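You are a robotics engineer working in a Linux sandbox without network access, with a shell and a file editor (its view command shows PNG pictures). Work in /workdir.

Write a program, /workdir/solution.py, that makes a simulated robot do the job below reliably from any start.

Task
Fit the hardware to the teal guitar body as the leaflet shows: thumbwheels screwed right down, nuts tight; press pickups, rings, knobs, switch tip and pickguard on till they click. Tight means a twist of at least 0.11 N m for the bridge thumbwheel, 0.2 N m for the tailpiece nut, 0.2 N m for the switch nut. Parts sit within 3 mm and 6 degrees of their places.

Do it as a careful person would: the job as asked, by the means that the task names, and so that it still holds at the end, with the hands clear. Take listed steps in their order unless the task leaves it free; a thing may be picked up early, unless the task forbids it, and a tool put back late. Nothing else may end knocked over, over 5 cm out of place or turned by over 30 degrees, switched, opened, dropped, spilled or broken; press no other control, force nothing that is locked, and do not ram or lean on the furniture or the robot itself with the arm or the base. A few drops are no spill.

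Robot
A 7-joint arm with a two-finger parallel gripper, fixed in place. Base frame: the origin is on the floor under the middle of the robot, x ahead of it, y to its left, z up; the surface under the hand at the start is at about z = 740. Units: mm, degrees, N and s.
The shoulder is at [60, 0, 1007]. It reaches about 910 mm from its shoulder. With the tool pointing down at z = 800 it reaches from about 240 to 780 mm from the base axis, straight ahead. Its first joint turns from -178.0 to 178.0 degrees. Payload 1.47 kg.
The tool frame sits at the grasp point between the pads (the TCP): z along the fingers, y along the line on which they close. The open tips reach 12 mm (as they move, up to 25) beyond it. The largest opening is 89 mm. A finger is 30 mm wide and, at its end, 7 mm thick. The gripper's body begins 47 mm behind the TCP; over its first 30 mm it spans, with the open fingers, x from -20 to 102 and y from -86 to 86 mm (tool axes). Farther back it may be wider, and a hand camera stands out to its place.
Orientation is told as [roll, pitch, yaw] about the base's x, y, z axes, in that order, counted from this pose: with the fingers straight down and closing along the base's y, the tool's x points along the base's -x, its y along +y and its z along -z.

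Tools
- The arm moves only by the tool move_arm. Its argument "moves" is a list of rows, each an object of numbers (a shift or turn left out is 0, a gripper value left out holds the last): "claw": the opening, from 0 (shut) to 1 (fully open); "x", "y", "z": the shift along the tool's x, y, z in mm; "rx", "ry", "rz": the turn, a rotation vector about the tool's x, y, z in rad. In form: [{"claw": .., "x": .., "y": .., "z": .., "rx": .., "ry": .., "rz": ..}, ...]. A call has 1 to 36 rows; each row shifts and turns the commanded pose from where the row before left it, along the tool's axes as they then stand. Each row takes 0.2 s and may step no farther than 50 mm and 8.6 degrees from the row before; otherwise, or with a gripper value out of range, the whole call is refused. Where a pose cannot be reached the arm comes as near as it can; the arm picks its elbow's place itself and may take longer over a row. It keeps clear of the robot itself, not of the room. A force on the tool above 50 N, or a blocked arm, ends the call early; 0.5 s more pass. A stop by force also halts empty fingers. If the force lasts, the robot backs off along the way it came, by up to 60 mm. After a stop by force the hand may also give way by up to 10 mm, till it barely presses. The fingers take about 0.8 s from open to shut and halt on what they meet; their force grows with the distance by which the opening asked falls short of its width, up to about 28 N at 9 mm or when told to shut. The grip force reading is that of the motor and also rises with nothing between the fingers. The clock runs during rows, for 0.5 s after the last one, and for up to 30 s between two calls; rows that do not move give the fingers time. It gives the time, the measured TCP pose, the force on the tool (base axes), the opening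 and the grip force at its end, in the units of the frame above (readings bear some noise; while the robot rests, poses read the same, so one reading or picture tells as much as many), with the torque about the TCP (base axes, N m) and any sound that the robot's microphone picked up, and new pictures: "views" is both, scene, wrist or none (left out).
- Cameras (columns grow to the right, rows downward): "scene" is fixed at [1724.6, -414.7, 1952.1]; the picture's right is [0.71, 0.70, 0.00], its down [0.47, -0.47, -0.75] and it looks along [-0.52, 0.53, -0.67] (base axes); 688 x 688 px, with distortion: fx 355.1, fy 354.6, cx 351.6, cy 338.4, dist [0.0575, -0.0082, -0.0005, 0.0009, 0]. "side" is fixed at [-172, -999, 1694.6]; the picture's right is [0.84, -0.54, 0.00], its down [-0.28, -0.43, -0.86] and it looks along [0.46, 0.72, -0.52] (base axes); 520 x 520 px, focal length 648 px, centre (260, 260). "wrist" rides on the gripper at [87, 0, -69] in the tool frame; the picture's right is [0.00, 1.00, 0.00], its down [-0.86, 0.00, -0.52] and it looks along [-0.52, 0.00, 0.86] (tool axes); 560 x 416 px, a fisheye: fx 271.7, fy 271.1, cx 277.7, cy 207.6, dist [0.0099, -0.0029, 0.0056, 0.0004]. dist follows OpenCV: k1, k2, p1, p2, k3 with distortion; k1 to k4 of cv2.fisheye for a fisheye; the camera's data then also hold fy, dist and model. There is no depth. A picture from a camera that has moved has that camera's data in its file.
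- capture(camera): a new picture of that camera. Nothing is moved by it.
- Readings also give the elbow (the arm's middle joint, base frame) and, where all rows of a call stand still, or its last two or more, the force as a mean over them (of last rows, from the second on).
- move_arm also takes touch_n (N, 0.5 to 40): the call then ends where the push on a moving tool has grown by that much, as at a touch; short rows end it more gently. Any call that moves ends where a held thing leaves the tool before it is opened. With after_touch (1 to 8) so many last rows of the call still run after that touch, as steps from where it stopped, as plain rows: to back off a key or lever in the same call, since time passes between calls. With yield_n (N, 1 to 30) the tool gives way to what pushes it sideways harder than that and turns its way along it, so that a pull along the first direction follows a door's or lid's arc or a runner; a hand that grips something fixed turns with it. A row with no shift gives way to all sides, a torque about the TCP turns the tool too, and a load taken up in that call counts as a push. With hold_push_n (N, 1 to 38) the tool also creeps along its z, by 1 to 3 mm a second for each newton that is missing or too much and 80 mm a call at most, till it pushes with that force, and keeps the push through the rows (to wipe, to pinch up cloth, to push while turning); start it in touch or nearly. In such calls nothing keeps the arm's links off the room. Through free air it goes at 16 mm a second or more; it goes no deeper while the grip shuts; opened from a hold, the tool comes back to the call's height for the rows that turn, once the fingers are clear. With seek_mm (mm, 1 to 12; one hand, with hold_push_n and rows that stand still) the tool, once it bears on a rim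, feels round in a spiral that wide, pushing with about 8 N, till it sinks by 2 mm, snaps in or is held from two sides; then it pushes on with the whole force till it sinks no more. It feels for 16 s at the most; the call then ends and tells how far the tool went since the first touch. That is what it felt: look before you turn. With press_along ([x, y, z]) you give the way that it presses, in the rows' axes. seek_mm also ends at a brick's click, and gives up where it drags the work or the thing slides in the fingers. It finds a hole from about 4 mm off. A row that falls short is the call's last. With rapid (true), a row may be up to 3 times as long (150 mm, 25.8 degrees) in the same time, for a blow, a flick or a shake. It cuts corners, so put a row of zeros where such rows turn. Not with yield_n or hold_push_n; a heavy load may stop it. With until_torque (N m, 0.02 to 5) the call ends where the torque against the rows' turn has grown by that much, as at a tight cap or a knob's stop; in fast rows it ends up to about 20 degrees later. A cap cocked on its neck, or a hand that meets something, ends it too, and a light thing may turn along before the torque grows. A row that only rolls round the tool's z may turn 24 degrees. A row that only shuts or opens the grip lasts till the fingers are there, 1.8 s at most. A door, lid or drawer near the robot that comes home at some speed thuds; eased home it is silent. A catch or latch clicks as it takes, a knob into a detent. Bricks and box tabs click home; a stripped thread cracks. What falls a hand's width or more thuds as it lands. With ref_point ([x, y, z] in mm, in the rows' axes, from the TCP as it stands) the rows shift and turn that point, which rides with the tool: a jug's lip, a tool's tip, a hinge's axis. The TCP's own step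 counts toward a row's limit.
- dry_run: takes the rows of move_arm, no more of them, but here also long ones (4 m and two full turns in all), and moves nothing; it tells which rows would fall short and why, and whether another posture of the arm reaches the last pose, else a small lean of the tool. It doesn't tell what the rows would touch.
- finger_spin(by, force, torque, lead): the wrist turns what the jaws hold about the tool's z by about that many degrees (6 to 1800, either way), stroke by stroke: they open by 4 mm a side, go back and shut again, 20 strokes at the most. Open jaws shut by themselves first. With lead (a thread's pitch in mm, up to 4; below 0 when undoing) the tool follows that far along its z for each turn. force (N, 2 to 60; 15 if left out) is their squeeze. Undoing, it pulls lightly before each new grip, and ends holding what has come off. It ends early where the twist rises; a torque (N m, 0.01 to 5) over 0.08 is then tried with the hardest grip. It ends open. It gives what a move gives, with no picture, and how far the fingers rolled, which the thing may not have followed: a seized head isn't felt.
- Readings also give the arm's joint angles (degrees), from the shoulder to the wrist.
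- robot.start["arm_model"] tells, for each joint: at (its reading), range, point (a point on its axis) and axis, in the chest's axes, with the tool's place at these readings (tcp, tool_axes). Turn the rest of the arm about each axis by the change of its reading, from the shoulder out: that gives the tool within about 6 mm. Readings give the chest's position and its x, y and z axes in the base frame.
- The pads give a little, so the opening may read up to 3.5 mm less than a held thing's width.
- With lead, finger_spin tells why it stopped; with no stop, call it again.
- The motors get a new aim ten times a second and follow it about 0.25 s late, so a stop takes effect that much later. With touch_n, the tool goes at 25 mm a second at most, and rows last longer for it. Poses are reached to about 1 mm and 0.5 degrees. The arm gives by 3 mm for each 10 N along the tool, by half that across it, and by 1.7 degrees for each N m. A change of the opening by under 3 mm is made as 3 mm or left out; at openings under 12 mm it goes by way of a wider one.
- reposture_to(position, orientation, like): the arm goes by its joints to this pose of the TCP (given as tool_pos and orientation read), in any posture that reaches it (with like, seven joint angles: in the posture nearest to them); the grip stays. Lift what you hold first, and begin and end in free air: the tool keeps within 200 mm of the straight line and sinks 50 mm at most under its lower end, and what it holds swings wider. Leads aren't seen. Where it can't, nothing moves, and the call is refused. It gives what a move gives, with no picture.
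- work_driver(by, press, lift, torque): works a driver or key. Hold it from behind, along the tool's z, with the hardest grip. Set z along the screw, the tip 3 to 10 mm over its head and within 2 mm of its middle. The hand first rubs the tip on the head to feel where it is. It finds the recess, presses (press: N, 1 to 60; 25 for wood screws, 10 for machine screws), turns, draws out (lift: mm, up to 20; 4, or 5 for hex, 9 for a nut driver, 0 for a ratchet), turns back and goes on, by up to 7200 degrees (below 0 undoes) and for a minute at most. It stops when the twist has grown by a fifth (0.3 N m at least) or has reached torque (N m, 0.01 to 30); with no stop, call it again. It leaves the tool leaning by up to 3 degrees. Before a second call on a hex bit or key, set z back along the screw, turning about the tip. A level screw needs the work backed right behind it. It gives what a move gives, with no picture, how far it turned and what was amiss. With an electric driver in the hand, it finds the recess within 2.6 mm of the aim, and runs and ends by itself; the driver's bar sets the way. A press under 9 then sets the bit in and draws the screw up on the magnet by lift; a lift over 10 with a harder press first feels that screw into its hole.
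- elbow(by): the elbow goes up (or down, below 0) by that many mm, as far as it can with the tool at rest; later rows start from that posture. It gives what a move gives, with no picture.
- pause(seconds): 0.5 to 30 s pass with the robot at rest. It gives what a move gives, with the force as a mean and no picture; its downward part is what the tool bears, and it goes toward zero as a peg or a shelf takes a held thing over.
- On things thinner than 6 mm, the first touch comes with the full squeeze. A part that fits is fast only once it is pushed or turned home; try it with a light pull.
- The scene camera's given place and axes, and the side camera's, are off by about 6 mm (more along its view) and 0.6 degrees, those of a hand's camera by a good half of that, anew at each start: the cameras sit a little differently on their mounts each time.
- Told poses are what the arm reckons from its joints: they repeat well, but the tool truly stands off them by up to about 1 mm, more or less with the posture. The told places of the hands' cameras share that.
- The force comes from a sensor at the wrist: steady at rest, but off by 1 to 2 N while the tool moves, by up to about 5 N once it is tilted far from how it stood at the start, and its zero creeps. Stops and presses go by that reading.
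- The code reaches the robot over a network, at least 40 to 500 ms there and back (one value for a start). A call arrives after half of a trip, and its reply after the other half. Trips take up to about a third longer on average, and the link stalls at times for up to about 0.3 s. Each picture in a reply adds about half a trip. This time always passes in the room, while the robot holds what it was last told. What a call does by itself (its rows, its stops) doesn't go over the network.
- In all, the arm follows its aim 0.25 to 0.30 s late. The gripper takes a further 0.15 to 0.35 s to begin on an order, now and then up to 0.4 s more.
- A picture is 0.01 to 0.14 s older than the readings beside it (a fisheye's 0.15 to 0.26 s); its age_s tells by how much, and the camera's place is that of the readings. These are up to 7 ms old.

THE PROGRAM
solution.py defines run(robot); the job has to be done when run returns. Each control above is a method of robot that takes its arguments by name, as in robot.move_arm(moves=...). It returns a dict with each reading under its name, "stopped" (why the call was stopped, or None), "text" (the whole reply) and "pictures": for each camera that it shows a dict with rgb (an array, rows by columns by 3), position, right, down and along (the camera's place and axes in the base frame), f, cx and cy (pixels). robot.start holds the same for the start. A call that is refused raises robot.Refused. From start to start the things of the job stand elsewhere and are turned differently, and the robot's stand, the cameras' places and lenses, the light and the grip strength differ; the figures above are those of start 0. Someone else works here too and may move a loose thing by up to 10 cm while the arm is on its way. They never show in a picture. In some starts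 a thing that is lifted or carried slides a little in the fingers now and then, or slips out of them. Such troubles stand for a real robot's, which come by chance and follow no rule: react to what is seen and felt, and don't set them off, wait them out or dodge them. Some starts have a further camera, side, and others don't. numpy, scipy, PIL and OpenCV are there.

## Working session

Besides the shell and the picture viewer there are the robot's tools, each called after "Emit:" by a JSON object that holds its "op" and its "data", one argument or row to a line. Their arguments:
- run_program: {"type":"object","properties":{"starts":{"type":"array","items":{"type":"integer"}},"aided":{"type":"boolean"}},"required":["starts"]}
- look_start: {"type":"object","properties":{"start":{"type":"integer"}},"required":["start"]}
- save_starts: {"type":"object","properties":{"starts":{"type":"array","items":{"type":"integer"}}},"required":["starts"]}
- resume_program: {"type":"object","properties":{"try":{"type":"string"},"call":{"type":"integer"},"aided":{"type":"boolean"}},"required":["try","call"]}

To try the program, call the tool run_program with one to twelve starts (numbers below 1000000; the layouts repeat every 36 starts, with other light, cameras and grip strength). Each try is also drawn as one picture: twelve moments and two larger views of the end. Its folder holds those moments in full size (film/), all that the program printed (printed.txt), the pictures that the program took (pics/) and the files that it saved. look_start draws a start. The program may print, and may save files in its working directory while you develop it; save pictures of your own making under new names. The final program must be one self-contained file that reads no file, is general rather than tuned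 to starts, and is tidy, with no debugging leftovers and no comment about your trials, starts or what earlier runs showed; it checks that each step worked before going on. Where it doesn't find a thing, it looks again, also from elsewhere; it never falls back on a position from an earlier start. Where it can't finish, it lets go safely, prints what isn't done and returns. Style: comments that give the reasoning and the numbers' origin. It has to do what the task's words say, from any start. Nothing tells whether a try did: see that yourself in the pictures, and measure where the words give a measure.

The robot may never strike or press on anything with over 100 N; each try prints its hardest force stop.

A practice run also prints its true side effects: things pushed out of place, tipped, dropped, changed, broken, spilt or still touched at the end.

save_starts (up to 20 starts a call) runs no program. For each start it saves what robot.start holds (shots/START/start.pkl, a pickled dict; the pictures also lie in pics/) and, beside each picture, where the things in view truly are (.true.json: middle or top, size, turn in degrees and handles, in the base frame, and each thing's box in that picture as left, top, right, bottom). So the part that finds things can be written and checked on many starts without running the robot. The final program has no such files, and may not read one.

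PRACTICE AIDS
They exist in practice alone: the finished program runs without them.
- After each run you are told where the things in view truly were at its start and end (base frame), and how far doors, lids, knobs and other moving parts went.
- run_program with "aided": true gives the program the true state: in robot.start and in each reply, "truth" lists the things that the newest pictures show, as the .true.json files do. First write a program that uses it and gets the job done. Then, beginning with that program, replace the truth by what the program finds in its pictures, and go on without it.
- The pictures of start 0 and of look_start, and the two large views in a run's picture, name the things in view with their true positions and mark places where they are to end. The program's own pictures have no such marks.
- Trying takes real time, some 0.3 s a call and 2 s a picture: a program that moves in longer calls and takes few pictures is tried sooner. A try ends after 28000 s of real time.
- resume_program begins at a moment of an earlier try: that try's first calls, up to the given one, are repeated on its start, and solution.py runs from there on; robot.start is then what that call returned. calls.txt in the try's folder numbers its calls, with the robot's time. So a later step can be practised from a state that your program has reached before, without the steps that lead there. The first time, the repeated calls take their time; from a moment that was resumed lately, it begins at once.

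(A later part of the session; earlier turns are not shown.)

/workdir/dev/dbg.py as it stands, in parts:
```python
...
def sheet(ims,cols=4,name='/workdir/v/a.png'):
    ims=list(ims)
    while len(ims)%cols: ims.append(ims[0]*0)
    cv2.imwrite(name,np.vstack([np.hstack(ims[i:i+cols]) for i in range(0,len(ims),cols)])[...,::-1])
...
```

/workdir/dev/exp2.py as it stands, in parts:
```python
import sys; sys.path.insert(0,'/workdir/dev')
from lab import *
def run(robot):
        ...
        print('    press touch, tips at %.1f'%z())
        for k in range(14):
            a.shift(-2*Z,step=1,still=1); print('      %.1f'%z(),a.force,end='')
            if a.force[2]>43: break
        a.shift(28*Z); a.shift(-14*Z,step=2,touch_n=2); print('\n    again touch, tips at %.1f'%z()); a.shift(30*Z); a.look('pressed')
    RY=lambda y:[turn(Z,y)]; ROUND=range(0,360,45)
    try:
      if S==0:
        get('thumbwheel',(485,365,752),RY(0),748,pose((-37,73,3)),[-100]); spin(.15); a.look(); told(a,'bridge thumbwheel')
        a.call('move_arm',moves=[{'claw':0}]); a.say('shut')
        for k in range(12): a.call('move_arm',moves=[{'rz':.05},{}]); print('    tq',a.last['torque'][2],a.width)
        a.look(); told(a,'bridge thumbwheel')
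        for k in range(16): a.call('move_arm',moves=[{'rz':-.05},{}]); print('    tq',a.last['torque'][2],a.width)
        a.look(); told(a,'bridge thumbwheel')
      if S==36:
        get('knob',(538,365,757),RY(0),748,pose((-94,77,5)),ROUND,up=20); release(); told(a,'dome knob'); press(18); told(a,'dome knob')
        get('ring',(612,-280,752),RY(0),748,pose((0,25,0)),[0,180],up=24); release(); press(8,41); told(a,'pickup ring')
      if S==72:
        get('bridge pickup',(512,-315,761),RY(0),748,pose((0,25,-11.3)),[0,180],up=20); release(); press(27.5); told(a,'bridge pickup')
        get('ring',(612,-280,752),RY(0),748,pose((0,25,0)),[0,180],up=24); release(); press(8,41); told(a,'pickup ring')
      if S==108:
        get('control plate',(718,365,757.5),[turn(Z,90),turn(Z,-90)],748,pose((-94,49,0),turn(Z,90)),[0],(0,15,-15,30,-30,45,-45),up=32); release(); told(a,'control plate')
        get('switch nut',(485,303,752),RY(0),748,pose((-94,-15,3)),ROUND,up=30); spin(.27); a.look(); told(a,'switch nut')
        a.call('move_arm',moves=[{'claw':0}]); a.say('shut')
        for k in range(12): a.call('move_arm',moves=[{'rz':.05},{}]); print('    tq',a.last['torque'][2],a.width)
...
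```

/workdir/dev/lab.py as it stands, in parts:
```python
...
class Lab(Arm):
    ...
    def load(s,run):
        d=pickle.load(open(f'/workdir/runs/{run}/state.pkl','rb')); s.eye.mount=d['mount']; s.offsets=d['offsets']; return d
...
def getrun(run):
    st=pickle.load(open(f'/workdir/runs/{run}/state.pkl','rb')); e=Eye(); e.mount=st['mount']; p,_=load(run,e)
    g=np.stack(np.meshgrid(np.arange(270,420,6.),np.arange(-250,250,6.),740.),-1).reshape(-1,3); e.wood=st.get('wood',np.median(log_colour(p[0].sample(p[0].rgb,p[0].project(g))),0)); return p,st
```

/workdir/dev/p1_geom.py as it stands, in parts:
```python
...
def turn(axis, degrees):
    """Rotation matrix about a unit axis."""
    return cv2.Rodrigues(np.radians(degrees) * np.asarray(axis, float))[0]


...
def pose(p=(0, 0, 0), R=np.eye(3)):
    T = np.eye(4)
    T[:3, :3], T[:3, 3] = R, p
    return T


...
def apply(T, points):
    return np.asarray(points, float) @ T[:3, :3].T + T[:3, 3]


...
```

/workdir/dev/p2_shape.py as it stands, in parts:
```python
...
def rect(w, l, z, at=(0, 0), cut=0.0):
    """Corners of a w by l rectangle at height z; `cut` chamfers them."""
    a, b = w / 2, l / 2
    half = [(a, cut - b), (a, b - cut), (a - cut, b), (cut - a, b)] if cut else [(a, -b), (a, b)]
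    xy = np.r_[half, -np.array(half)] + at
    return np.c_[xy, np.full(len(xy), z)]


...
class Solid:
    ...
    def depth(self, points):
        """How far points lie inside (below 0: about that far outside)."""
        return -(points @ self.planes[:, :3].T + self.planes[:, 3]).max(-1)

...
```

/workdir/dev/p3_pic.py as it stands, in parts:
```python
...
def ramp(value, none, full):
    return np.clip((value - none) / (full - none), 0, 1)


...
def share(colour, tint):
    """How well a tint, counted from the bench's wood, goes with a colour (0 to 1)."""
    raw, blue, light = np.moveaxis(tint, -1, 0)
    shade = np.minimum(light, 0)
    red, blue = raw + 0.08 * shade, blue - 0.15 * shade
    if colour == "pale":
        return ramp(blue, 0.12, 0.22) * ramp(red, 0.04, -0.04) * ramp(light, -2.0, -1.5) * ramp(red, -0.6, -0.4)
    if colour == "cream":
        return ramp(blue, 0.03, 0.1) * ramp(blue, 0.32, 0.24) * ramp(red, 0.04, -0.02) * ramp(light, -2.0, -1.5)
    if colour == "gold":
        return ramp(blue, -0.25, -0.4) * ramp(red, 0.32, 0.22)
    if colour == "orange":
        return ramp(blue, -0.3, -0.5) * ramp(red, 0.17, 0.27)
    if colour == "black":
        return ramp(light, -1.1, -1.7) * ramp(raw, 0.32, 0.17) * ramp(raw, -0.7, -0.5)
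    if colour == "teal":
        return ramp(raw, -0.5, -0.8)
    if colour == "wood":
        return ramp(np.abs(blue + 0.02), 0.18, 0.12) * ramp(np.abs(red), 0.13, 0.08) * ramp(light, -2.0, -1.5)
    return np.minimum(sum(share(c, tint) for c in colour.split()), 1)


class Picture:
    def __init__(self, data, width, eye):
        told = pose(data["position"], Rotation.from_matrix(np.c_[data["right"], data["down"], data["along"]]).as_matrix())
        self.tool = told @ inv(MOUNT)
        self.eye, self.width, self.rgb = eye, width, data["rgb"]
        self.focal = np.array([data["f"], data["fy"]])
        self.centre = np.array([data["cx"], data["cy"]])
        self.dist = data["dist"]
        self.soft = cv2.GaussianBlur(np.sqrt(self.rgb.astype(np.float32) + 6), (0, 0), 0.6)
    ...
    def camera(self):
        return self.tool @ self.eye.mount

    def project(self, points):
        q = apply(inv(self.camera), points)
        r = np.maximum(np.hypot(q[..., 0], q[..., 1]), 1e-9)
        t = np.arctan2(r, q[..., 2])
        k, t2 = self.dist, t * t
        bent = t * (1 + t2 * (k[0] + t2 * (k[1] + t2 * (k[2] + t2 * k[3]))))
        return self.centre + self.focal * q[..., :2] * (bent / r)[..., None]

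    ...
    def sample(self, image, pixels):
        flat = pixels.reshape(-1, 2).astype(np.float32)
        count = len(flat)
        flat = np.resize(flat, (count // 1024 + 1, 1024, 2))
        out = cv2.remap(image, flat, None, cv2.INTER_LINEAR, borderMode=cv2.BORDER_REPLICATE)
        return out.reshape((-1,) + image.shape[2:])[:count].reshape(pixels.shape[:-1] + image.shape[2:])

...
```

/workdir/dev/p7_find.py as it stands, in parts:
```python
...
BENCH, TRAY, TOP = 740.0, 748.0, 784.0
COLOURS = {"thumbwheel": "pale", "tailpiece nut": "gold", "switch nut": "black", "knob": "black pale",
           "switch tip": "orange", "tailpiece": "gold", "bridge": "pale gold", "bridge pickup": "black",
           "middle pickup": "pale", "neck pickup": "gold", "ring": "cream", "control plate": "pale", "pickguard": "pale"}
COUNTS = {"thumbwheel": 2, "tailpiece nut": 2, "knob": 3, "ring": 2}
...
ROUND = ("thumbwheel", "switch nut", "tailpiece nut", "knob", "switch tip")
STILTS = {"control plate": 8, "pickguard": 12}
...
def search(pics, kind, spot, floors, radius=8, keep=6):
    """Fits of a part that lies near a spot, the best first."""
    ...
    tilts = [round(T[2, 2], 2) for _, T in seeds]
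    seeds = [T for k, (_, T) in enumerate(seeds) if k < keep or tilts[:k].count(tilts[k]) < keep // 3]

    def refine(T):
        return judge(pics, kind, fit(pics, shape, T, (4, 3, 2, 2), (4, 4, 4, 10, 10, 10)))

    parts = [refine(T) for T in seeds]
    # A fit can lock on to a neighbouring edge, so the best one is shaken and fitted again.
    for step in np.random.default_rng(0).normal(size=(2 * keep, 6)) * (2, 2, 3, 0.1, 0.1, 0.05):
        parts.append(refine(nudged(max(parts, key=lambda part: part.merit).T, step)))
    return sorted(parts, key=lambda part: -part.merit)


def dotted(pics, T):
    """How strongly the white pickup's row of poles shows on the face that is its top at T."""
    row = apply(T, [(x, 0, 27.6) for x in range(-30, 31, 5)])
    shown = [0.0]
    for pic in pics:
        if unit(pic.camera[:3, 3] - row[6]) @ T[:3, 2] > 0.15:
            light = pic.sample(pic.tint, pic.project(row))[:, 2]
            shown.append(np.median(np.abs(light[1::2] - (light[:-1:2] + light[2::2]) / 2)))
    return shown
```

```bash
cd /workdir/dev; python - <<'EOF'
s=open('p7_find.py').read()
s=s.replace("    shown = [0.0]\n","    shown = []\n").replace("    return shown\n","    return max(shown, default=0.07)\n")
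s+='''

CELL = 2.0
GRID = np.stack(np.meshgrid(np.arange(250, 900, CELL), np.arange(-640, 640, CELL), indexing="ij"), -1)


def cells(points):
    """Column and row of points in the bench's maps."""
    return (np.asarray(points)[..., 1::-1] - GRID[0, 0, ::-1]) / CELL


def patch(diameter):
    size = 2 * round(diameter / CELL / 2) + 1
    return cv2.getStructuringElement(cv2.MORPH_ELLIPSE, (size, size))


def mosaic(pics, height, colours):
    """For each colour a map of the bench: its mean share in the pictures, laid out on a level."""
    points = np.dstack([GRID, np.broadcast_to(height, GRID.shape[:2])])
    maps, count = {c: np.zeros(GRID.shape[:2], np.float32) for c in colours}, np.zeros(GRID.shape[:2], np.float32)
    for pic in pics:
        rays = pic.camera[:3, 3] - points
        seen = np.hypot(rays[..., 0], rays[..., 1]) < 1.3 * rays[..., 2]
        pixels = pic.project(points[seen])
        clear = pic.clear(points[seen], pixels)
        seen[seen] = clear
        tint, weight = pic.sample(pic.tint, pixels[clear]), (300 / np.linalg.norm(rays[seen], axis=1)) ** 3
        count[seen] += weight
        for colour in colours:
            maps[colour][seen] += weight * share(colour, tint)
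    return {c: m / np.maximum(count, 1e-3) for c, m in maps.items()}, count > 0


def paint(chart, shape, T, value=None):
    """Raises a map, under each piece of a shape, to the value (or else to the piece's top)."""
    for solid in shape.solids:
        corners = apply(T, solid.corners)
        mask = np.zeros(chart.shape, np.uint8)
        cv2.fillConvexPoly(mask, cv2.convexHull(np.round(cells(corners)).astype(np.int32)), 1)
        np.maximum(chart, corners[:, 2].max() if value is None else value, out=chart, where=mask > 0)
    return chart


def likely_spots(chart, kind, count):
    """Where a colour map shows a patch of about the part's outline, with other colours round it."""
    best = np.full(chart.shape, -1.0)
    for yaw in (0,) if kind in ROUND else range(0, 180, 10):
        mask = paint(np.zeros((101, 101)), SHAPES[kind], pose(np.r_[GRID[50, 50], 0], turn(Z, yaw)), 1)
        rim = cv2.dilate(mask, patch(14)) - cv2.dilate(mask, patch(4))
        best = np.maximum(best, cv2.filter2D(chart, -1, mask / mask.sum() - 0.8 * rim / rim.sum()))
    spots = []
    while len(spots) < count and best.max() > 0.15:
        spots.append(GRID[np.unravel_index(best.argmax(), best.shape)])
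        best[np.linalg.norm(GRID - spots[-1], axis=2) < (16 if kind in ROUND else 25)] = 0
    return spots


def best_views(pics, point, count=4):
    near = sorted(pics, key=lambda pic: np.linalg.norm(pic.camera[:3, 3] - point))
    around = point + rect(30, 30, 0)
    return [pic for pic in near if pic.clear(around, pic.project(around)).all()][:count]


def overlap(a, b):
    core = apply(inv(b.T) @ a.T, SHAPES[a.kind].core)
    return np.mean(np.max([s.depth(core) for s in SHAPES[b.kind].solids], 0) > -2) > 0.2
'''
open('p7_find.py','w').write(s)
EOF
cat > /tmp/t9.py <<'EOF'
import os; os.environ['OMP_NUM_THREADS']=os.environ['OPENBLAS_NUM_THREADS']='1'
import sys; sys.path.insert(0,'/workdir/dev')
from lab import *
from p7_find import *
cv2.setNumThreads(1)
K={'guitar bridge':'bridge','bridge thumbwheel':'thumbwheel','pickup ring':'ring','dome knob':'knob'}
def one(run):
    pics,st=getrun(run); P=[p for p in pics if p.tag in('survey','cal')]; t0=time.time(); B=st['B']
    maps,seen=mosaic(P,752.,set(COLOURS.values())|{'wood','teal'}); t1=time.time()
    body=cv2.morphologyEx((maps['teal']>.5).astype('uint8'),cv2.MORPH_CLOSE,patch(70))
    C=[]
    for kind in SHAPES:
        for r,spot in enumerate(likely_spots(maps[COLOURS[kind]]*(1-body),kind,COUNTS.get(kind,1)+3)):
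            V=best_views(P,np.r_[spot,752])
            if len(V)>1: C.append((search(V,kind,spot,np.array((740,744,748))+STILTS.get(kind,0),keep=3)[0],r))
    C.sort(key=lambda c:-c[0].merit); out=[]; txt=''
    for c,r in C:
        mid=apply(c.T,SHAPES[c.kind].middle)
        true=any(K.get(t['name'],t['name'])==c.kind and np.linalg.norm(mid-t['centre'])<7 for t in st['things'])
        ov=any(overlap(c,o) or overlap(o,c) for o in out)
        take=not ov and sum(o.kind==c.kind for o in out)<COUNTS.get(c.kind,1) and c.hue>.4 and c.quality>.35
        if take: out.append(c)
        if (take!=true and not(take and c.kind=='knob')) or (take and (c.quality<.5 or c.hue<.6 or r>=COUNTS.get(c.kind,1)+1)) or (not take and not ov and c.hue>.5 and c.quality>.45): txt+=f'   {c.kind} {mid.round()} rank {r} q {c.quality:.2f} hue {c.hue:.2f} m {c.merit:.0f} true {true} take {take}\n'
    miss=[t['name'] for t in st['things'][1:] if not any(K.get(t['name'],t['name'])==c.kind and np.linalg.norm(apply(c.T,SHAPES[c.kind].middle)-t['centre'])<7 for c in out)]
    print(run,len(out),'missed',miss,'t %.1f %.1f'%(t1-t0,time.time()-t1),'\n'+txt,end='',flush=True)
    return dict(run=run,parts=[tuple(o) for o in out],maps={k:(v*255).astype('uint8') for k,v in maps.items()},seen=seen,B=B)
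if __name__=='__main__':
    import multiprocessing as mp,glob
    R=mp.Pool(2).map(one,sorted(os.path.basename(r) for r in glob.glob('/workdir/runs/015_*')),1); pickle.dump(R,open('/tmp/survey.pkl','wb'))
EOF
time python /tmp/t9.py
```

```text
015_start360 16 missed ['guitar bridge', 'middle pickup', 'bridge pickup', 'switch nut', 'switch tip', 'dome knob'] t 0.8 24.4 
   neck pickup [ 339. -303.  754.] rank 1 q 0.69 hue 0.96 m 223 true True take False
   middle pickup [561. 523. 746.] rank 1 q 0.45 hue 0.78 m 57 true False take True
   knob [391. 321. 750.] rank 4 q 0.69 hue 0.77 m 44 true False take True
   middle pickup [732. 522. 748.] rank 0 q 0.46 hue 0.75 m 42 true False take False
   middle pickup [737. 587. 747.] rank 2 q 0.45 hue 0.73 m 38 true False take False
   middle pickup [671. 585. 752.] rank 3 q 0.45 hue 0.66 m 35 true False take False
   bridge [729. 594. 752.] rank 0 q 0.37 hue 0.84 m 35 true False take True
   switch tip [795. 605. 753.] rank 0 q 0.57 hue 0.97 m 17 true False take True
   bridge pickup [ 456. -627.  747.] rank 0 q 0.43 hue 0.48 m 8 true False take True
   switch tip [504. 603. 757.] rank 3 q 0.49 hue 0.64 m 7 true False take False
015_start361 17 missed ['guitar bridge', 'middle pickup', 'bridge pickup', 'switch nut', 'dome knob'] t 0.7 25.4 
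   control plate [ 807. -234.  742.] rank 3 q 0.48 hue 0.90 m 118 true False take False
   bridge [697. 496. 743.] rank 1 q 0.42 hue 0.95 m 50 true False take True
   middle pickup [684. 475. 762.] rank 0 q 0.42 hue 0.84 m 50 true False take True
   bridge pickup [ 431. -341.  758.] rank 2 q 0.77 hue 0.31 m 34 true True take False
   bridge pickup [683. 414. 748.] rank 3 q 0.44 hue 0.54 m 33 true False take True
   switch tip [793. 501. 755.] rank 2 q 0.62 hue 1.00 m 23 true False take False
   switch tip [798. 501. 755.] rank 0 q 0.60 hue 0.90 m 20 true False take False
   knob [762. 452. 752.] rank 5 q 0.43 hue 0.89 m 17 true False take True
   switch tip [499. 503. 753.] rank 3 q 0.53 hue 0.83 m 14 true False take False
   knob [759. 482. 754.] rank 4 q 0.40 hue 0.89 m 11 true False take True
   thumbwheel [818. 492. 748.] rank 3 q 0.48 hue 0.73 m 7 true False take False
015_start362 15 missed ['guitar bridge', 'middle pickup', 'bridge pickup', 'switch nut', 'switch tip'] t 0.7 24.6 
   middle pickup [555. 516. 757.] rank 2 q 0.43 hue 0.70 m 45 true False take True
   middle pickup [555. 586. 745.] rank 3 q 0.46 hue 0.64 m 32 true False take False
   bridge [570. 548. 757.] rank 0 q 0.38 hue 0.89 m 32 true False take True
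   tailpiece nut [621. 291. 755.] rank 4 q 0.66 hue 0.52 m 18 true True take True
   switch tip [496. 602. 755.] rank 3 q 0.56 hue 0.88 m 18 true False take True
   switch tip [796. 605. 751.] rank 0 q 0.62 hue 1.00 m 17 true False take False
   switch tip [797. 605. 751.] rank 2 q 0.62 hue 0.99 m 17 true False take False
   switch tip [659. 447. 755.] rank 1 q 0.58 hue 0.70 m 17 true True take False
   switch nut [ 458. -629.  754.] rank 1 q 0.37 hue 0.79 m 8 true False take True
   switch nut [ 436. -629.  750.] rank 3 q 0.49 hue 0.63 m 5 true False take False
   thumbwheel [865. -67. 740.] rank 2 q 0.46 hue 0.53 m 4 true False take False
015_start363 16 missed ['guitar bridge', 'tailpiece nut', 'middle pickup', 'bridge pickup', 'switch nut', 'dome knob'] t 0.7 23.7 
   middle pickup [600. 593. 739.] rank 3 q 0.50 hue 0.71 m 63 true False take True
   bridge [738. 549. 753.] rank 1 q 0.48 hue 0.87 m 47 true False take True
   middle pickup [788. 518. 748.] rank 1 q 0.45 hue 0.72 m 27 true False take False
   bridge pickup [685. 525. 737.] rank 1 q 0.50 hue 0.47 m 25 true False take True
   middle pickup [791. 590. 742.] rank 2 q 0.47 hue 0.67 m 24 true False take False
   switch tip [644. 322. 755.] rank 3 q 0.63 hue 0.70 m 21 true True take True
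   switch tip [844. 603. 753.] rank 0 q 0.65 hue 1.00 m 13 true False take False
   knob [583. 586. 753.] rank 4 q 0.42 hue 0.78 m 12 true False take True
   tailpiece nut [659. 278. 754.] rank 4 q 0.73 hue 0.35 m 9 true True take False
   switch tip [550. 608. 748.] rank 1 q 0.53 hue 0.65 m 9 true False take False
   knob [817. 587. 750.] rank 5 q 0.47 hue 0.81 m 8 true False take False
015_start365 17 missed ['guitar bridge', 'middle pickup', 'bridge pickup', 'dome knob', 'dome knob'] t 0.8 24.9 
   middle pickup [597. 507. 747.] rank 3 q 0.52 hue 0.77 m 79 true False take True
   pickguard [ 475. -344.  757.] rank 3 q 0.54 hue 0.79 m 65 true False take False
   bridge [654. 525. 758.] rank 2 q 0.50 hue 0.82 m 56 true False take True
   bridge [786. 498. 754.] rank 0 q 0.55 hue 0.81 m 55 true False take False
   middle pickup [788. 536. 748.] rank 2 q 0.59 hue 0.69 m 51 true False take False
   middle pickup [607. 539. 746.] rank 1 q 0.55 hue 0.64 m 46 true False take False
   middle pickup [784. 499. 757.] rank 0 q 0.52 hue 0.68 m 45 true False take False
   bridge [608. 495. 758.] rank 1 q 0.46 hue 0.76 m 42 true False take False
   pickguard [ 838. -522.  746.] rank 2 q 0.45 hue 0.81 m 29 true False take False
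   knob [814. 537. 753.] rank 5 q 0.58 hue 0.70 m 16 true False take True
   switch tip [713. 402. 755.] rank 2 q 0.67 hue 0.59 m 13 true True take True
   thumbwheel [809. 502. 756.] rank 4 q 0.49 hue 0.89 m 12 true False take False
   switch tip [844. 553. 754.] rank 0 q 0.66 hue 0.95 m 12 true False take False
   switch tip [840. 551. 757.] rank 1 q 0.64 hue 0.81 m 11 true False take False
   switch tip [553. 557. 751.] rank 3 q 0.50 hue 0.81 m 10 true False take False
   knob [815. 470. 750.] rank 4 q 0.48 hue 0.78 m 10 true False take False
015_start364 17 missed ['guitar bridge', 'middle pickup', 'bridge pickup', 'switch nut', 'dome knob'] t 0.7 25.8 
   middle pickup [597. 499. 755.] rank 3 q 0.48 hue 0.75 m 69 true False take True
   knob [401. 282. 749.] rank 5 q 0.79 hue 0.80 m 60 true False take True
   bridge [740. 512. 748.] rank 3 q 0.42 hue 0.92 m 51 true False take True
   middle pickup [552. 538. 744.] rank 0 q 0.55 hue 0.62 m 46 true False take False
   middle pickup [731. 527. 760.] rank 2 q 0.46 hue 0.75 m 42 true False take False
   middle pickup [583. 537. 744.] rank 1 q 0.53 hue 0.62 m 40 true False take False
   bridge [559. 540. 748.] rank 2 q 0.46 hue 0.81 m 37 true False take False
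   switch tip [498. 551. 755.] rank 2 q 0.57 hue 0.99 m 19 true False take False
   switch tip [795. 551. 753.] rank 3 q 0.61 hue 0.91 m 17 true False take False
   switch tip [800. 553. 751.] rank 0 q 0.58 hue 0.76 m 12 true False take False
   thumbwheel [813. 539. 751.] rank 4 q 0.51 hue 0.79 m 8 true False take False
   knob [ 421. -639.  747.] rank 4 q 0.38 hue 0.75 m 8 true False take True
   switch nut [687. 462. 752.] rank 1 q 0.39 hue 0.65 m 6 true False take True
015_start366 18 missed ['guitar bridge', 'middle pickup', 'bridge pickup', 'switch nut'] t 0.7 23.9 
   middle pickup [562. 473. 744.] rank 2 q 0.48 hue 0.78 m 73 true False take True
   knob [539. 378. 756.] rank 5 q 0.64 hue 0.91 m 56 true True take True
   bridge [734. 499. 757.] rank 0 q 0.42 hue 0.97 m 47 true False take True
   middle pickup [742. 468. 748.] rank 0 q 0.50 hue 0.66 m 43 true False take False
   switch nut [452. 263. 747.] rank 0 q 0.63 hue 0.69 m 33 true True take False
   middle pickup [736. 507. 747.] rank 1 q 0.45 hue 0.64 m 32 true False take False
   bridge pickup [678. 466. 745.] rank 3 q 0.46 hue 0.44 m 24 true False take True
   switch tip [795. 552. 754.] rank 2 q 0.59 hue 0.94 m 18 true False take False
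   switch tip [795. 552. 754.] rank 0 q 0.61 hue 0.98 m 16 true False take False
   switch tip [497. 554. 754.] rank 3 q 0.52 hue 0.95 m 14 true False take False
   switch nut [ 671. -456.  763.] rank 3 q 0.37 hue 0.65 m 8 true False take True
015_start367 17 missed ['guitar bridge', 'middle pickup', 'bridge pickup', 'dome knob'] t 0.7 23.7 
   control plate [659. 422. 750.] rank 3 q 0.53 hue 0.85 m 136 true False take False
   pickguard [ 861. -280.  744.] rank 2 q 0.53 hue 0.92 m 66 true False take False
   middle pickup [733. 426. 740.] rank 3 q 0.46 hue 0.84 m 58 true False take True
   bridge [671. 498. 743.] rank 1 q 0.42 hue 0.96 m 54 true False take True
   pickguard [ 856. -131.  745.] rank 3 q 0.46 hue 0.94 m 52 true False take False
   middle pickup [796. 425. 742.] rank 0 q 0.47 hue 0.79 m 45 true False take False
   middle pickup [788. 462. 744.] rank 1 q 0.49 hue 0.69 m 38 true False take False
   tailpiece nut [642. 265. 754.] rank 2 q 0.74 hue 0.55 m 24 true True take True
   switch nut [606. 376. 755.] rank 1 q 0.51 hue 0.69 m 18 true False take False
   switch tip [546. 503. 756.] rank 2 q 0.51 hue 0.91 m 16 true False take False
   switch tip [846. 505. 754.] rank 0 q 0.62 hue 0.81 m 14 true False take False
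   switch tip [841. 505. 754.] rank 3 q 0.58 hue 0.83 m 13 true False take False
   knob [807. 457. 749.] rank 5 q 0.41 hue 0.83 m 12 true False take True
   bridge pickup [ 474. -309.  754.] rank 0 q 0.75 hue 0.18 m 11 true True take False
   knob [811. 489. 753.] rank 3 q 0.46 hue 0.73 m 10 true False take True
015_start368 17 missed ['guitar bridge', 'middle pickup', 'bridge pickup', 'switch nut', 'switch tip'] t 0.7 21.8 
   control plate [606. 521. 747.] rank 3 q 0.59 hue 0.82 m 152 true False take False
   bridge [616. 598. 741.] rank 3 q 0.45 hue 0.96 m 66 true False take True
   middle pickup [557. 522. 751.] rank 2 q 0.51 hue 0.74 m 65 true False take True
   knob [365. 404. 749.] rank 5 q 0.85 hue 0.82 m 64 true True take True
   middle pickup [739. 520. 746.] rank 3 q 0.54 hue 0.75 m 62 true False take False
   knob [539. 365. 757.] rank 4 q 0.63 hue 0.88 m 54 true True take True
   middle pickup [565. 549. 755.] rank 0 q 0.55 hue 0.66 m 52 true False take False
   middle pickup [740. 554. 749.] rank 1 q 0.54 hue 0.66 m 47 true False take False
   bridge [573. 548. 755.] rank 0 q 0.49 hue 0.89 m 46 true False take False
   pickguard [ 493. -295.  759.] rank 3 q 0.47 hue 0.68 m 39 true False take False
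   knob [471. 320. 754.] rank 2 q 0.51 hue 0.90 m 36 true False take False
   thumbwheel [472. 321. 755.] rank 2 q 0.53 hue 0.86 m 28 true False take False
   switch tip [797. 605. 750.] rank 1 q 0.63 hue 0.95 m 16 true False take True
   switch tip [499. 603. 754.] rank 2 q 0.57 hue 0.91 m 16 true False take False
   bridge pickup [ 461. -640.  747.] rank 3 q 0.37 hue 0.53 m 14 true False take True
   thumbwheel [771. 552. 753.] rank 3 q 0.45 hue 0.97 m 9 true False take False
015_start369 17 missed ['guitar bridge', 'middle pickup', 'bridge pickup', 'switch nut', 'dome knob'] t 0.6 21.9 
   control plate [685. 424. 747.] rank 3 q 0.53 hue 0.84 m 128 true False take False
   middle pickup [742. 423. 747.] rank 0 q 0.50 hue 0.80 m 63 true False take True
   middle pickup [736. 491. 742.] rank 2 q 0.49 hue 0.75 m 57 true False take False
   bridge [742. 455. 758.] rank 0 q 0.40 hue 0.94 m 53 true False take True
   switch tip [636. 182. 755.] rank 2 q 0.61 hue 0.73 m 21 true True take True
   knob [764. 486. 754.] rank 5 q 0.52 hue 0.78 m 18 true False take True
   switch tip [792. 503. 756.] rank 3 q 0.57 hue 0.82 m 14 true False take False
   switch tip [795. 503. 756.] rank 0 q 0.57 hue 0.75 m 13 true False take False
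   bridge pickup [ 508. -338.  762.] rank 2 q 0.68 hue 0.14 m 7 true True take False
   switch nut [ 618. -552.  750.] rank 3 q 0.39 hue 0.65 m 6 true False take True
   switch nut [500. 186. 753.] rank 0 q 0.74 hue 0.19 m 3 true True take False
015_start370 17 missed ['guitar bridge', 'middle pickup', 'bridge pickup', 'switch nut', 'dome knob'] t 0.7 21.5 
   neck pickup [ 318. -320.  753.] rank 1 q 0.58 hue 0.93 m 156 true True take False
   middle pickup [557. 475. 751.] rank 1 q 0.53 hue 0.78 m 56 true False take True
   middle pickup [733. 473. 751.] rank 0 q 0.48 hue 0.75 m 50 true False take False
   bridge pickup [ 512. -365.  762.] rank 3 q 0.72 hue 0.39 m 49 true True take False
   middle pickup [560. 528. 762.] rank 2 q 0.45 hue 0.84 m 46 true False take False
   middle pickup [734. 536. 750.] rank 3 q 0.53 hue 0.65 m 46 true False take False
   bridge [731. 531. 756.] rank 3 q 0.41 hue 0.96 m 40 true False take True
   bridge [589. 529. 750.] rank 1 q 0.50 hue 0.68 m 31 true False take False
   bridge [559. 528. 753.] rank 0 q 0.48 hue 0.73 m 30 true False take False
   switch tip [499. 556. 752.] rank 2 q 0.60 hue 0.94 m 18 true False take False
   switch tip [796. 557. 749.] rank 3 q 0.63 hue 0.99 m 18 true False take False
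   switch tip [801. 557. 749.] rank 0 q 0.63 hue 1.00 m 15 true False take False
   knob [756. 504. 759.] rank 5 q 0.45 hue 0.84 m 14 true False take True
   switch nut [494. 433. 750.] rank 0 q 0.47 hue 0.63 m 12 true False take True
   thumbwheel [876. -84. 754.] rank 2 q 0.47 hue 0.92 m 12 true False take False
015_start371 18 missed ['guitar bridge', 'middle pickup', 'bridge pickup', 'switch nut', 'switch tip', 'dome knob', 'pickguard'] t 0.6 22.5 
   pickguard [ 702. -416.  761.] rank 0 q 0.78 hue 1.00 m 202 true False take True
   middle pickup [677. 477. 762.] rank 2 q 0.44 hue 0.84 m 60 true False take True
   bridge [746. 464. 748.] rank 0 q 0.43 hue 0.84 m 50 true False take True
   middle pickup [740. 487. 745.] rank 1 q 0.50 hue 0.71 m 46 true False take False
   bridge pickup [ 457. -408.  760.] rank 2 q 0.68 hue 0.38 m 43 true True take False
   tailpiece nut [592. 255. 754.] rank 3 q 0.73 hue 0.71 m 38 true True take True
   bridge pickup [670. 411. 754.] rank 3 q 0.41 hue 0.48 m 22 true False take True
   switch tip [792. 499. 756.] rank 1 q 0.58 hue 0.99 m 21 true False take True
   switch tip [500. 505. 753.] rank 2 q 0.52 hue 0.81 m 13 true False take False
   switch tip [504. 502. 756.] rank 3 q 0.49 hue 0.85 m 12 true False take False
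   thumbwheel [820. 423. 748.] rank 3 q 0.48 hue 0.82 m 10 true False take False
   knob [804. 420. 751.] rank 3 q 0.43 hue 0.61 m 6 true False take True
   knob [806. 456. 750.] rank 5 q 0.43 hue 0.56 m 5 true False take True
   knob [808. 485. 753.] rank 4 q 0.45 hue 0.54 m 5 true False take False
   switch nut [695. 448. 748.] rank 3 q 0.41 hue 0.49 m 3 true False take True
real	2m28.173s
user	4m51.284s
sys	0m0.859s
```

```bash
cd /workdir/dev; cat > /tmp/t10.py <<'EOF'
import sys; sys.path.insert(0,'/workdir/dev')
from lab import *
from p7_find import *
R=pickle.load(open('/tmp/survey.pkl','rb')); ims=[]
for r in (R[3],R[9]):
    m=r['maps']; f=lambda *c: np.dstack([m[k] for k in c])[::-1,::-1]
    ims+=[f('gold','pale','black'),f('orange','wood','cream')]
top=np.vstack([np.hstack(ims[:2]),np.hstack(ims[2:])]); row=[]
for run,c in (('369',(508,-338,762)),('369',(500,186,753)),('363',(659,278,754))):
    pics,st=getrun('015_start'+run); V=best_views([p for p in pics if p.tag=='survey'],np.array(c,float))[:3]
    for p in V:
        u,v=p.project(np.array(c,float)).astype(int); row.append(cv2.resize(cv2.getRectSubPix(p.rgb,(70,70),(float(u),float(v))),(142,142))); print(p.tint[v+4,u+4],end='')
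row=np.hstack(row); cv2.imwrite('/workdir/v/a.png',np.vstack([top[:,:row.shape[1]],row])[...,::-1])
EOF
python /tmp/t10.py
```

```text
[-0.16  0.35  0.02][-0.12  0.29 -0.82][-0.1   0.29 -1.17][-0.16  0.42 -0.35][ 0.28  0.25 -2.54][ 0.44  0.4  -3.27][-0.31  0.26  0.49][-0.11 -0.01 -0.24][-0.08 -0.3   0.17]
```

View /workdir/v/a.png

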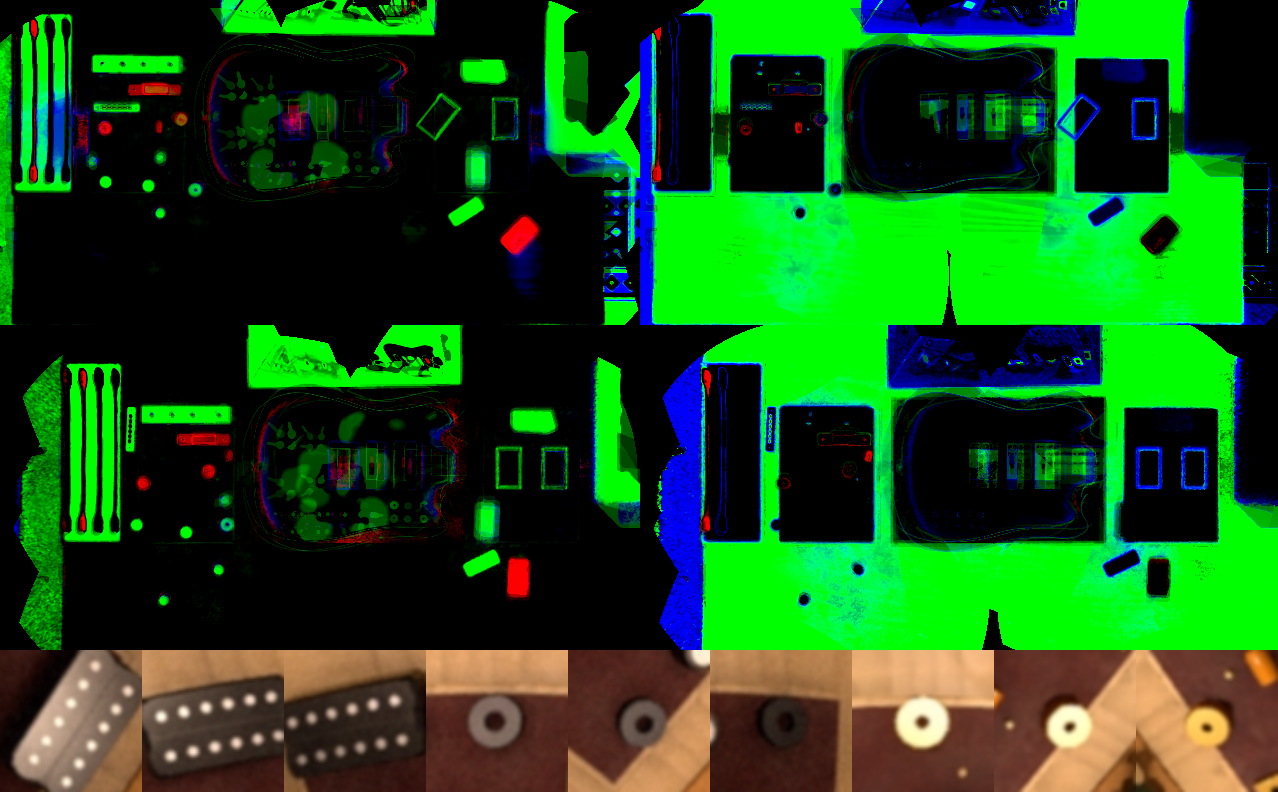

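```bash
cd /workdir/dev; python - <<'EOF'
s=open('p3_pic.py').read()
old=s[s.index("    raw, blue, light = np.moveaxis(tint"):s.index("class Picture")]
new='''    red, blue, light = np.moveaxis(tint, -1, 0)
    shade = np.minimum(light, 0)
    warm, cool = red + 0.08 * shade, blue - 0.15 * shade
    if colour == "plain":
        return ramp(cool, 0.12, 0.22) * ramp(red, 0.08 - 0.08 * shade, -0.04 - 0.08 * shade) * ramp(red, -0.7, -0.5)
    if colour == "pale":
        return share("plain", tint) * ramp(light, -2.0, -1.5)
    if colour == "cream":
        return ramp(cool, 0.03, 0.1) * ramp(cool, 0.36, 0.28) * ramp(warm, 0.04, -0.02) * ramp(light, -2.0, -1.5) * ramp(red, -0.7, -0.5)
    if colour == "gold":
        return ramp(blue - 0.22 * shade + 2 * np.minimum(red, 0), -0.2, -0.35) * ramp(warm, 0.32, 0.22) * ramp(red, -0.5, -0.4)
    if colour == "orange":
        return ramp(cool, -0.2, -0.4) * ramp(warm, 0.15, 0.25)
    if colour == "teal":
        return ramp(red, -0.5, -0.8)
    if colour == "felt":
        return ramp(warm, 0.02, 0.1) * ramp(warm, 0.7, 0.6) * ramp(cool, 0.12, 0.22)
    if colour == "wood":
        return ramp(np.abs(blue - 0.22 * shade), 0.2 - 0.06 * shade, 0.12 - 0.06 * shade) * ramp(np.abs(red + 0.11 * shade), 0.13, 0.08)
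    return np.minimum(sum(share(c, tint) for c in colour.split()), 1)


'''
open('p3_pic.py','w').write(s.replace(old,new))
s=open('p7_find.py').read()
s=s.replace('"switch nut": "black", "knob": "black pale"','"switch nut": "plain", "knob": "plain"').replace('"bridge pickup": "black"','"bridge pickup": "plain"')
s=s.replace('''    for step in np.random''','''    if max(part.quality * part.hue for part in parts) < 0.25:
        keep = 0
    for step in np.random''')
s=s.replace('''def mosaic(''','''def broad(mask):
    """The regions of a map that are larger than any part: 96 mm square at least."""
    closed = cv2.morphologyEx(mask.astype(np.uint8), cv2.MORPH_CLOSE, patch(4))
    return cv2.morphologyEx(closed, cv2.MORPH_OPEN, np.ones((49, 49), np.uint8))


def mosaic(''')
open('p7_find.py','w').write(s)
s=open('/tmp/t9.py').read()
s=s.replace("|{'wood','teal'}","|{'wood','teal','felt'}").replace("    C=[]\n","    clutter=broad(maps['wood']+maps['felt']<.5); body=body|cv2.dilate(clutter,patch(4)); maps['clutter']=body; maps['raised']=broad((maps['wood']<.5)|(maps['felt']>.2)|(maps['cream']>.6))\n    C=[]\n").replace("COUNTS.get(kind,1)+3","COUNTS.get(kind,1)+(5 if kind in('knob','thumbwheel','switch nut') else 2)")
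s=s.replace("r>=COUNTS.get(c.kind,1)+1","r>=6").replace("c.hue>.5 and c.quality>.45","c.hue>.5 and c.quality>.5").replace("""    print(run,len(out)""","""    txt='\\n'.join(txt.split('\\n')[:5]); txt+='\\n'*(not txt.endswith('\\n') and len(txt)>0)
    print(run,len(out)""")
open('/tmp/t9.py','w').write(s)
EOF
time python /tmp/t9.py; cat > /tmp/t10.py <<'EOF'
import sys; sys.path.insert(0,'/workdir/dev')
from lab import *
R=pickle.load(open('/tmp/survey.pkl','rb')); ims=[]
for r in R[:12]:
    m=r['maps']; im=np.dstack([m['clutter']//2,m['wood']//2+m['plain']//2,m['raised']//2+m['plain']//2])[::-1,::-1]; ims.append(cv2.resize(im,None,fx=.7,fy=.7,interpolation=cv2.INTER_AREA))
sheet(ims,3)
EOF
python /tmp/t10.py
```

```text
015_start360 18 missed ['guitar bridge', 'middle pickup', 'switch tip', 'dome knob'] t 0.7 18.3 
   bridge pickup [ 497. -233.  748.] rank 2 q 0.55 hue 0.91 m 139 true False take False
   middle pickup [537. 520. 755.] rank 0 q 0.37 hue 0.74 m 36 true False take True
   bridge [518. 551. 763.] rank 2 q 0.36 hue 0.86 m 21 true False take True
   switch tip [795. 605. 753.] rank 2 q 0.58 hue 0.98 m 18 true False take True
   knob [765. 589. 750.] rank 2 q 0.43 hue 0.85 m 11 true False take True
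015_start361 18 missed ['guitar bridge', 'middle pickup', 'bridge pickup', 'dome knob'] t 0.7 19.0 
   bridge pickup [ 516. -311.  745.] rank 0 q 0.61 hue 0.94 m 164 true False take True
   middle pickup [644. 483. 751.] rank 2 q 0.50 hue 0.69 m 55 true False take True
   bridge [738. 476. 752.] rank 0 q 0.41 hue 0.85 m 47 true False take True
   switch tip [791. 499. 757.] rank 2 q 0.62 hue 1.00 m 23 true False take False
   switch tip [797. 501. 754.] rank 1 q 0.60 hue 0.94 m 22 true False take False
015_start363 18 missed ['guitar bridge', 'middle pickup', 'bridge pickup', 'dome knob'] t 0.6 17.3 
   bridge [731. 547. 758.] rank 2 q 0.45 hue 0.96 m 53 true False take True
   bridge pickup [ 482. -290.  748.] rank 2 q 0.41 hue 0.67 m 47 true False take True
   middle pickup [790. 522. 745.] rank 2 q 0.48 hue 0.75 m 31 true False take True
   thumbwheel [837. -26. 748.] rank 5 q 0.52 hue 0.87 m 19 true False take False
   knob [845. -29. 761.] rank 7 q 0.36 hue 1.00 m 16 true False take True
015_start362 18 missed ['guitar bridge', 'middle pickup', 'switch nut', 'dome knob'] t 0.6 18.0 
   middle pickup [587. 550. 754.] rank 1 q 0.41 hue 0.74 m 45 true False take True
   bridge [734. 550. 753.] rank 0 q 0.41 hue 0.94 m 39 true False take True
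   switch tip [496. 602. 755.] rank 2 q 0.56 hue 0.96 m 21 true False take False
   knob [528. 521. 754.] rank 7 q 0.39 hue 0.93 m 17 true False take True
   switch tip [799. 606. 749.] rank 0 q 0.60 hue 1.00 m 17 true False take False
015_start364 17 missed ['guitar bridge', 'middle pickup', 'bridge pickup', 'dome knob'] t 0.7 19.4 
   bridge [731. 542. 750.] rank 0 q 0.44 hue 0.86 m 56 true False take True
   middle pickup [552. 538. 744.] rank 0 q 0.55 hue 0.63 m 48 true False take True
   knob [ 788. -105.  751.] rank 2 q 0.48 hue 0.96 m 28 true False take True
   switch tip [498. 551. 755.] rank 2 q 0.57 hue 1.00 m 20 true False take False
   knob [525. 467. 756.] rank 6 q 0.41 hue 0.90 m 15 true False take True
015_start365 18 missed ['guitar bridge', 'middle pickup', 'bridge pickup', 'switch nut', 'dome knob', 'dome knob'] t 0.7 19.8 
   middle pickup [641. 474. 755.] rank 2 q 0.48 hue 0.82 m 86 true False take True
   bridge pickup [ 493. -279.  757.] rank 1 q 0.45 hue 0.90 m 78 true False take True
   middle pickup [630. 540. 744.] rank 0 q 0.55 hue 0.75 m 75 true False take False
   bridge [622. 495. 757.] rank 0 q 0.45 hue 0.78 m 43 true False take True
   switch nut [661. 515. 750.] rank 0 q 0.45 hue 0.93 m 18 true False take True
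015_start366 18 missed ['guitar bridge', 'middle pickup', 'switch nut'] t 0.6 19.1 
   middle pickup [562. 473. 744.] rank 2 q 0.48 hue 0.79 m 75 true False take True
   knob [539. 378. 756.] rank 7 q 0.64 hue 0.90 m 54 true True take True
   bridge [734. 494. 759.] rank 0 q 0.39 hue 0.92 m 52 true False take True
   middle pickup [743. 468. 748.] rank 0 q 0.50 hue 0.68 m 47 true False take False
   switch tip [795. 552. 754.] rank 2 q 0.59 hue 0.97 m 19 true False take False
015_start367 18 missed ['guitar bridge', 'middle pickup', 'switch nut', 'dome knob'] t 0.6 19.1 
   bridge pickup [ 472. -410.  738.] rank 1 q 0.50 hue 0.87 m 111 true False take False
   bridge [671. 498. 743.] rank 1 q 0.42 hue 0.96 m 54 true False take True
   middle pickup [796. 425. 742.] rank 2 q 0.47 hue 0.81 m 48 true False take True
   switch tip [546. 503. 756.] rank 2 q 0.51 hue 0.97 m 18 true False take False
   switch tip [846. 505. 754.] rank 0 q 0.61 hue 0.88 m 16 true False take False
015_start368 18 missed ['guitar bridge', 'middle pickup', 'bridge pickup', 'switch tip', 'dome knob'] t 0.6 17.6 
   bridge pickup [ 500. -302.  746.] rank 1 q 0.62 hue 0.93 m 177 true False take True
   bridge [739. 562. 749.] rank 1 q 0.47 hue 0.95 m 75 true False take True
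   middle pickup [565. 549. 755.] rank 1 q 0.55 hue 0.69 m 57 true False take True
   middle pickup [741. 589. 742.] rank 2 q 0.52 hue 0.73 m 54 true False take False
   switch tip [498. 604. 752.] rank 2 q 0.58 hue 0.97 m 19 true False take True
015_start369 18 missed ['guitar bridge', 'middle pickup', 'bridge pickup', 'dome knob'] t 0.6 18.4 
   middle pickup [743. 423. 747.] rank 1 q 0.50 hue 0.81 m 66 true False take True
   bridge pickup [ 416. -328.  747.] rank 0 q 0.42 hue 0.73 m 56 true False take True
   bridge [741. 466. 747.] rank 0 q 0.41 hue 0.92 m 48 true False take True
   switch tip [791. 503. 756.] rank 1 q 0.57 hue 0.94 m 18 true False take False
   switch tip [793. 503. 755.] rank 0 q 0.60 hue 0.82 m 15 true False take False
015_start370 18 missed ['guitar bridge', 'middle pickup', 'dome knob'] t 0.6 17.4 
   bridge pickup [ 454. -270.  744.] rank 0 q 0.59 hue 0.93 m 147 true False take False
   middle pickup [727. 502. 752.] rank 2 q 0.46 hue 0.78 m 58 true False take True
   bridge [589. 530. 750.] rank 1 q 0.49 hue 0.72 m 34 true False take True
   knob [531. 502. 757.] rank 5 q 0.43 hue 0.95 m 21 true False take True
   switch tip [499. 556. 752.] rank 2 q 0.60 hue 0.99 m 20 true False take False
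015_start371 18 missed ['guitar bridge', 'middle pickup', 'bridge pickup', 'switch tip', 'dome knob', 'pickguard'] t 0.6 18.2 
   pickguard [ 702. -416.  761.] rank 0 q 0.78 hue 1.00 m 202 true False take True
   bridge pickup [ 449. -324.  747.] rank 1 q 0.56 hue 0.86 m 110 true False take True
   middle pickup [684. 477. 762.] rank 2 q 0.45 hue 0.85 m 59 true False take True
   bridge [746. 464. 748.] rank 0 q 0.43 hue 0.82 m 48 true False take True
   switch tip [792. 499. 756.] rank 2 q 0.58 hue 1.00 m 21 true False take True
real	1m56.914s
user	3m48.864s
sys	0m0.848s
```

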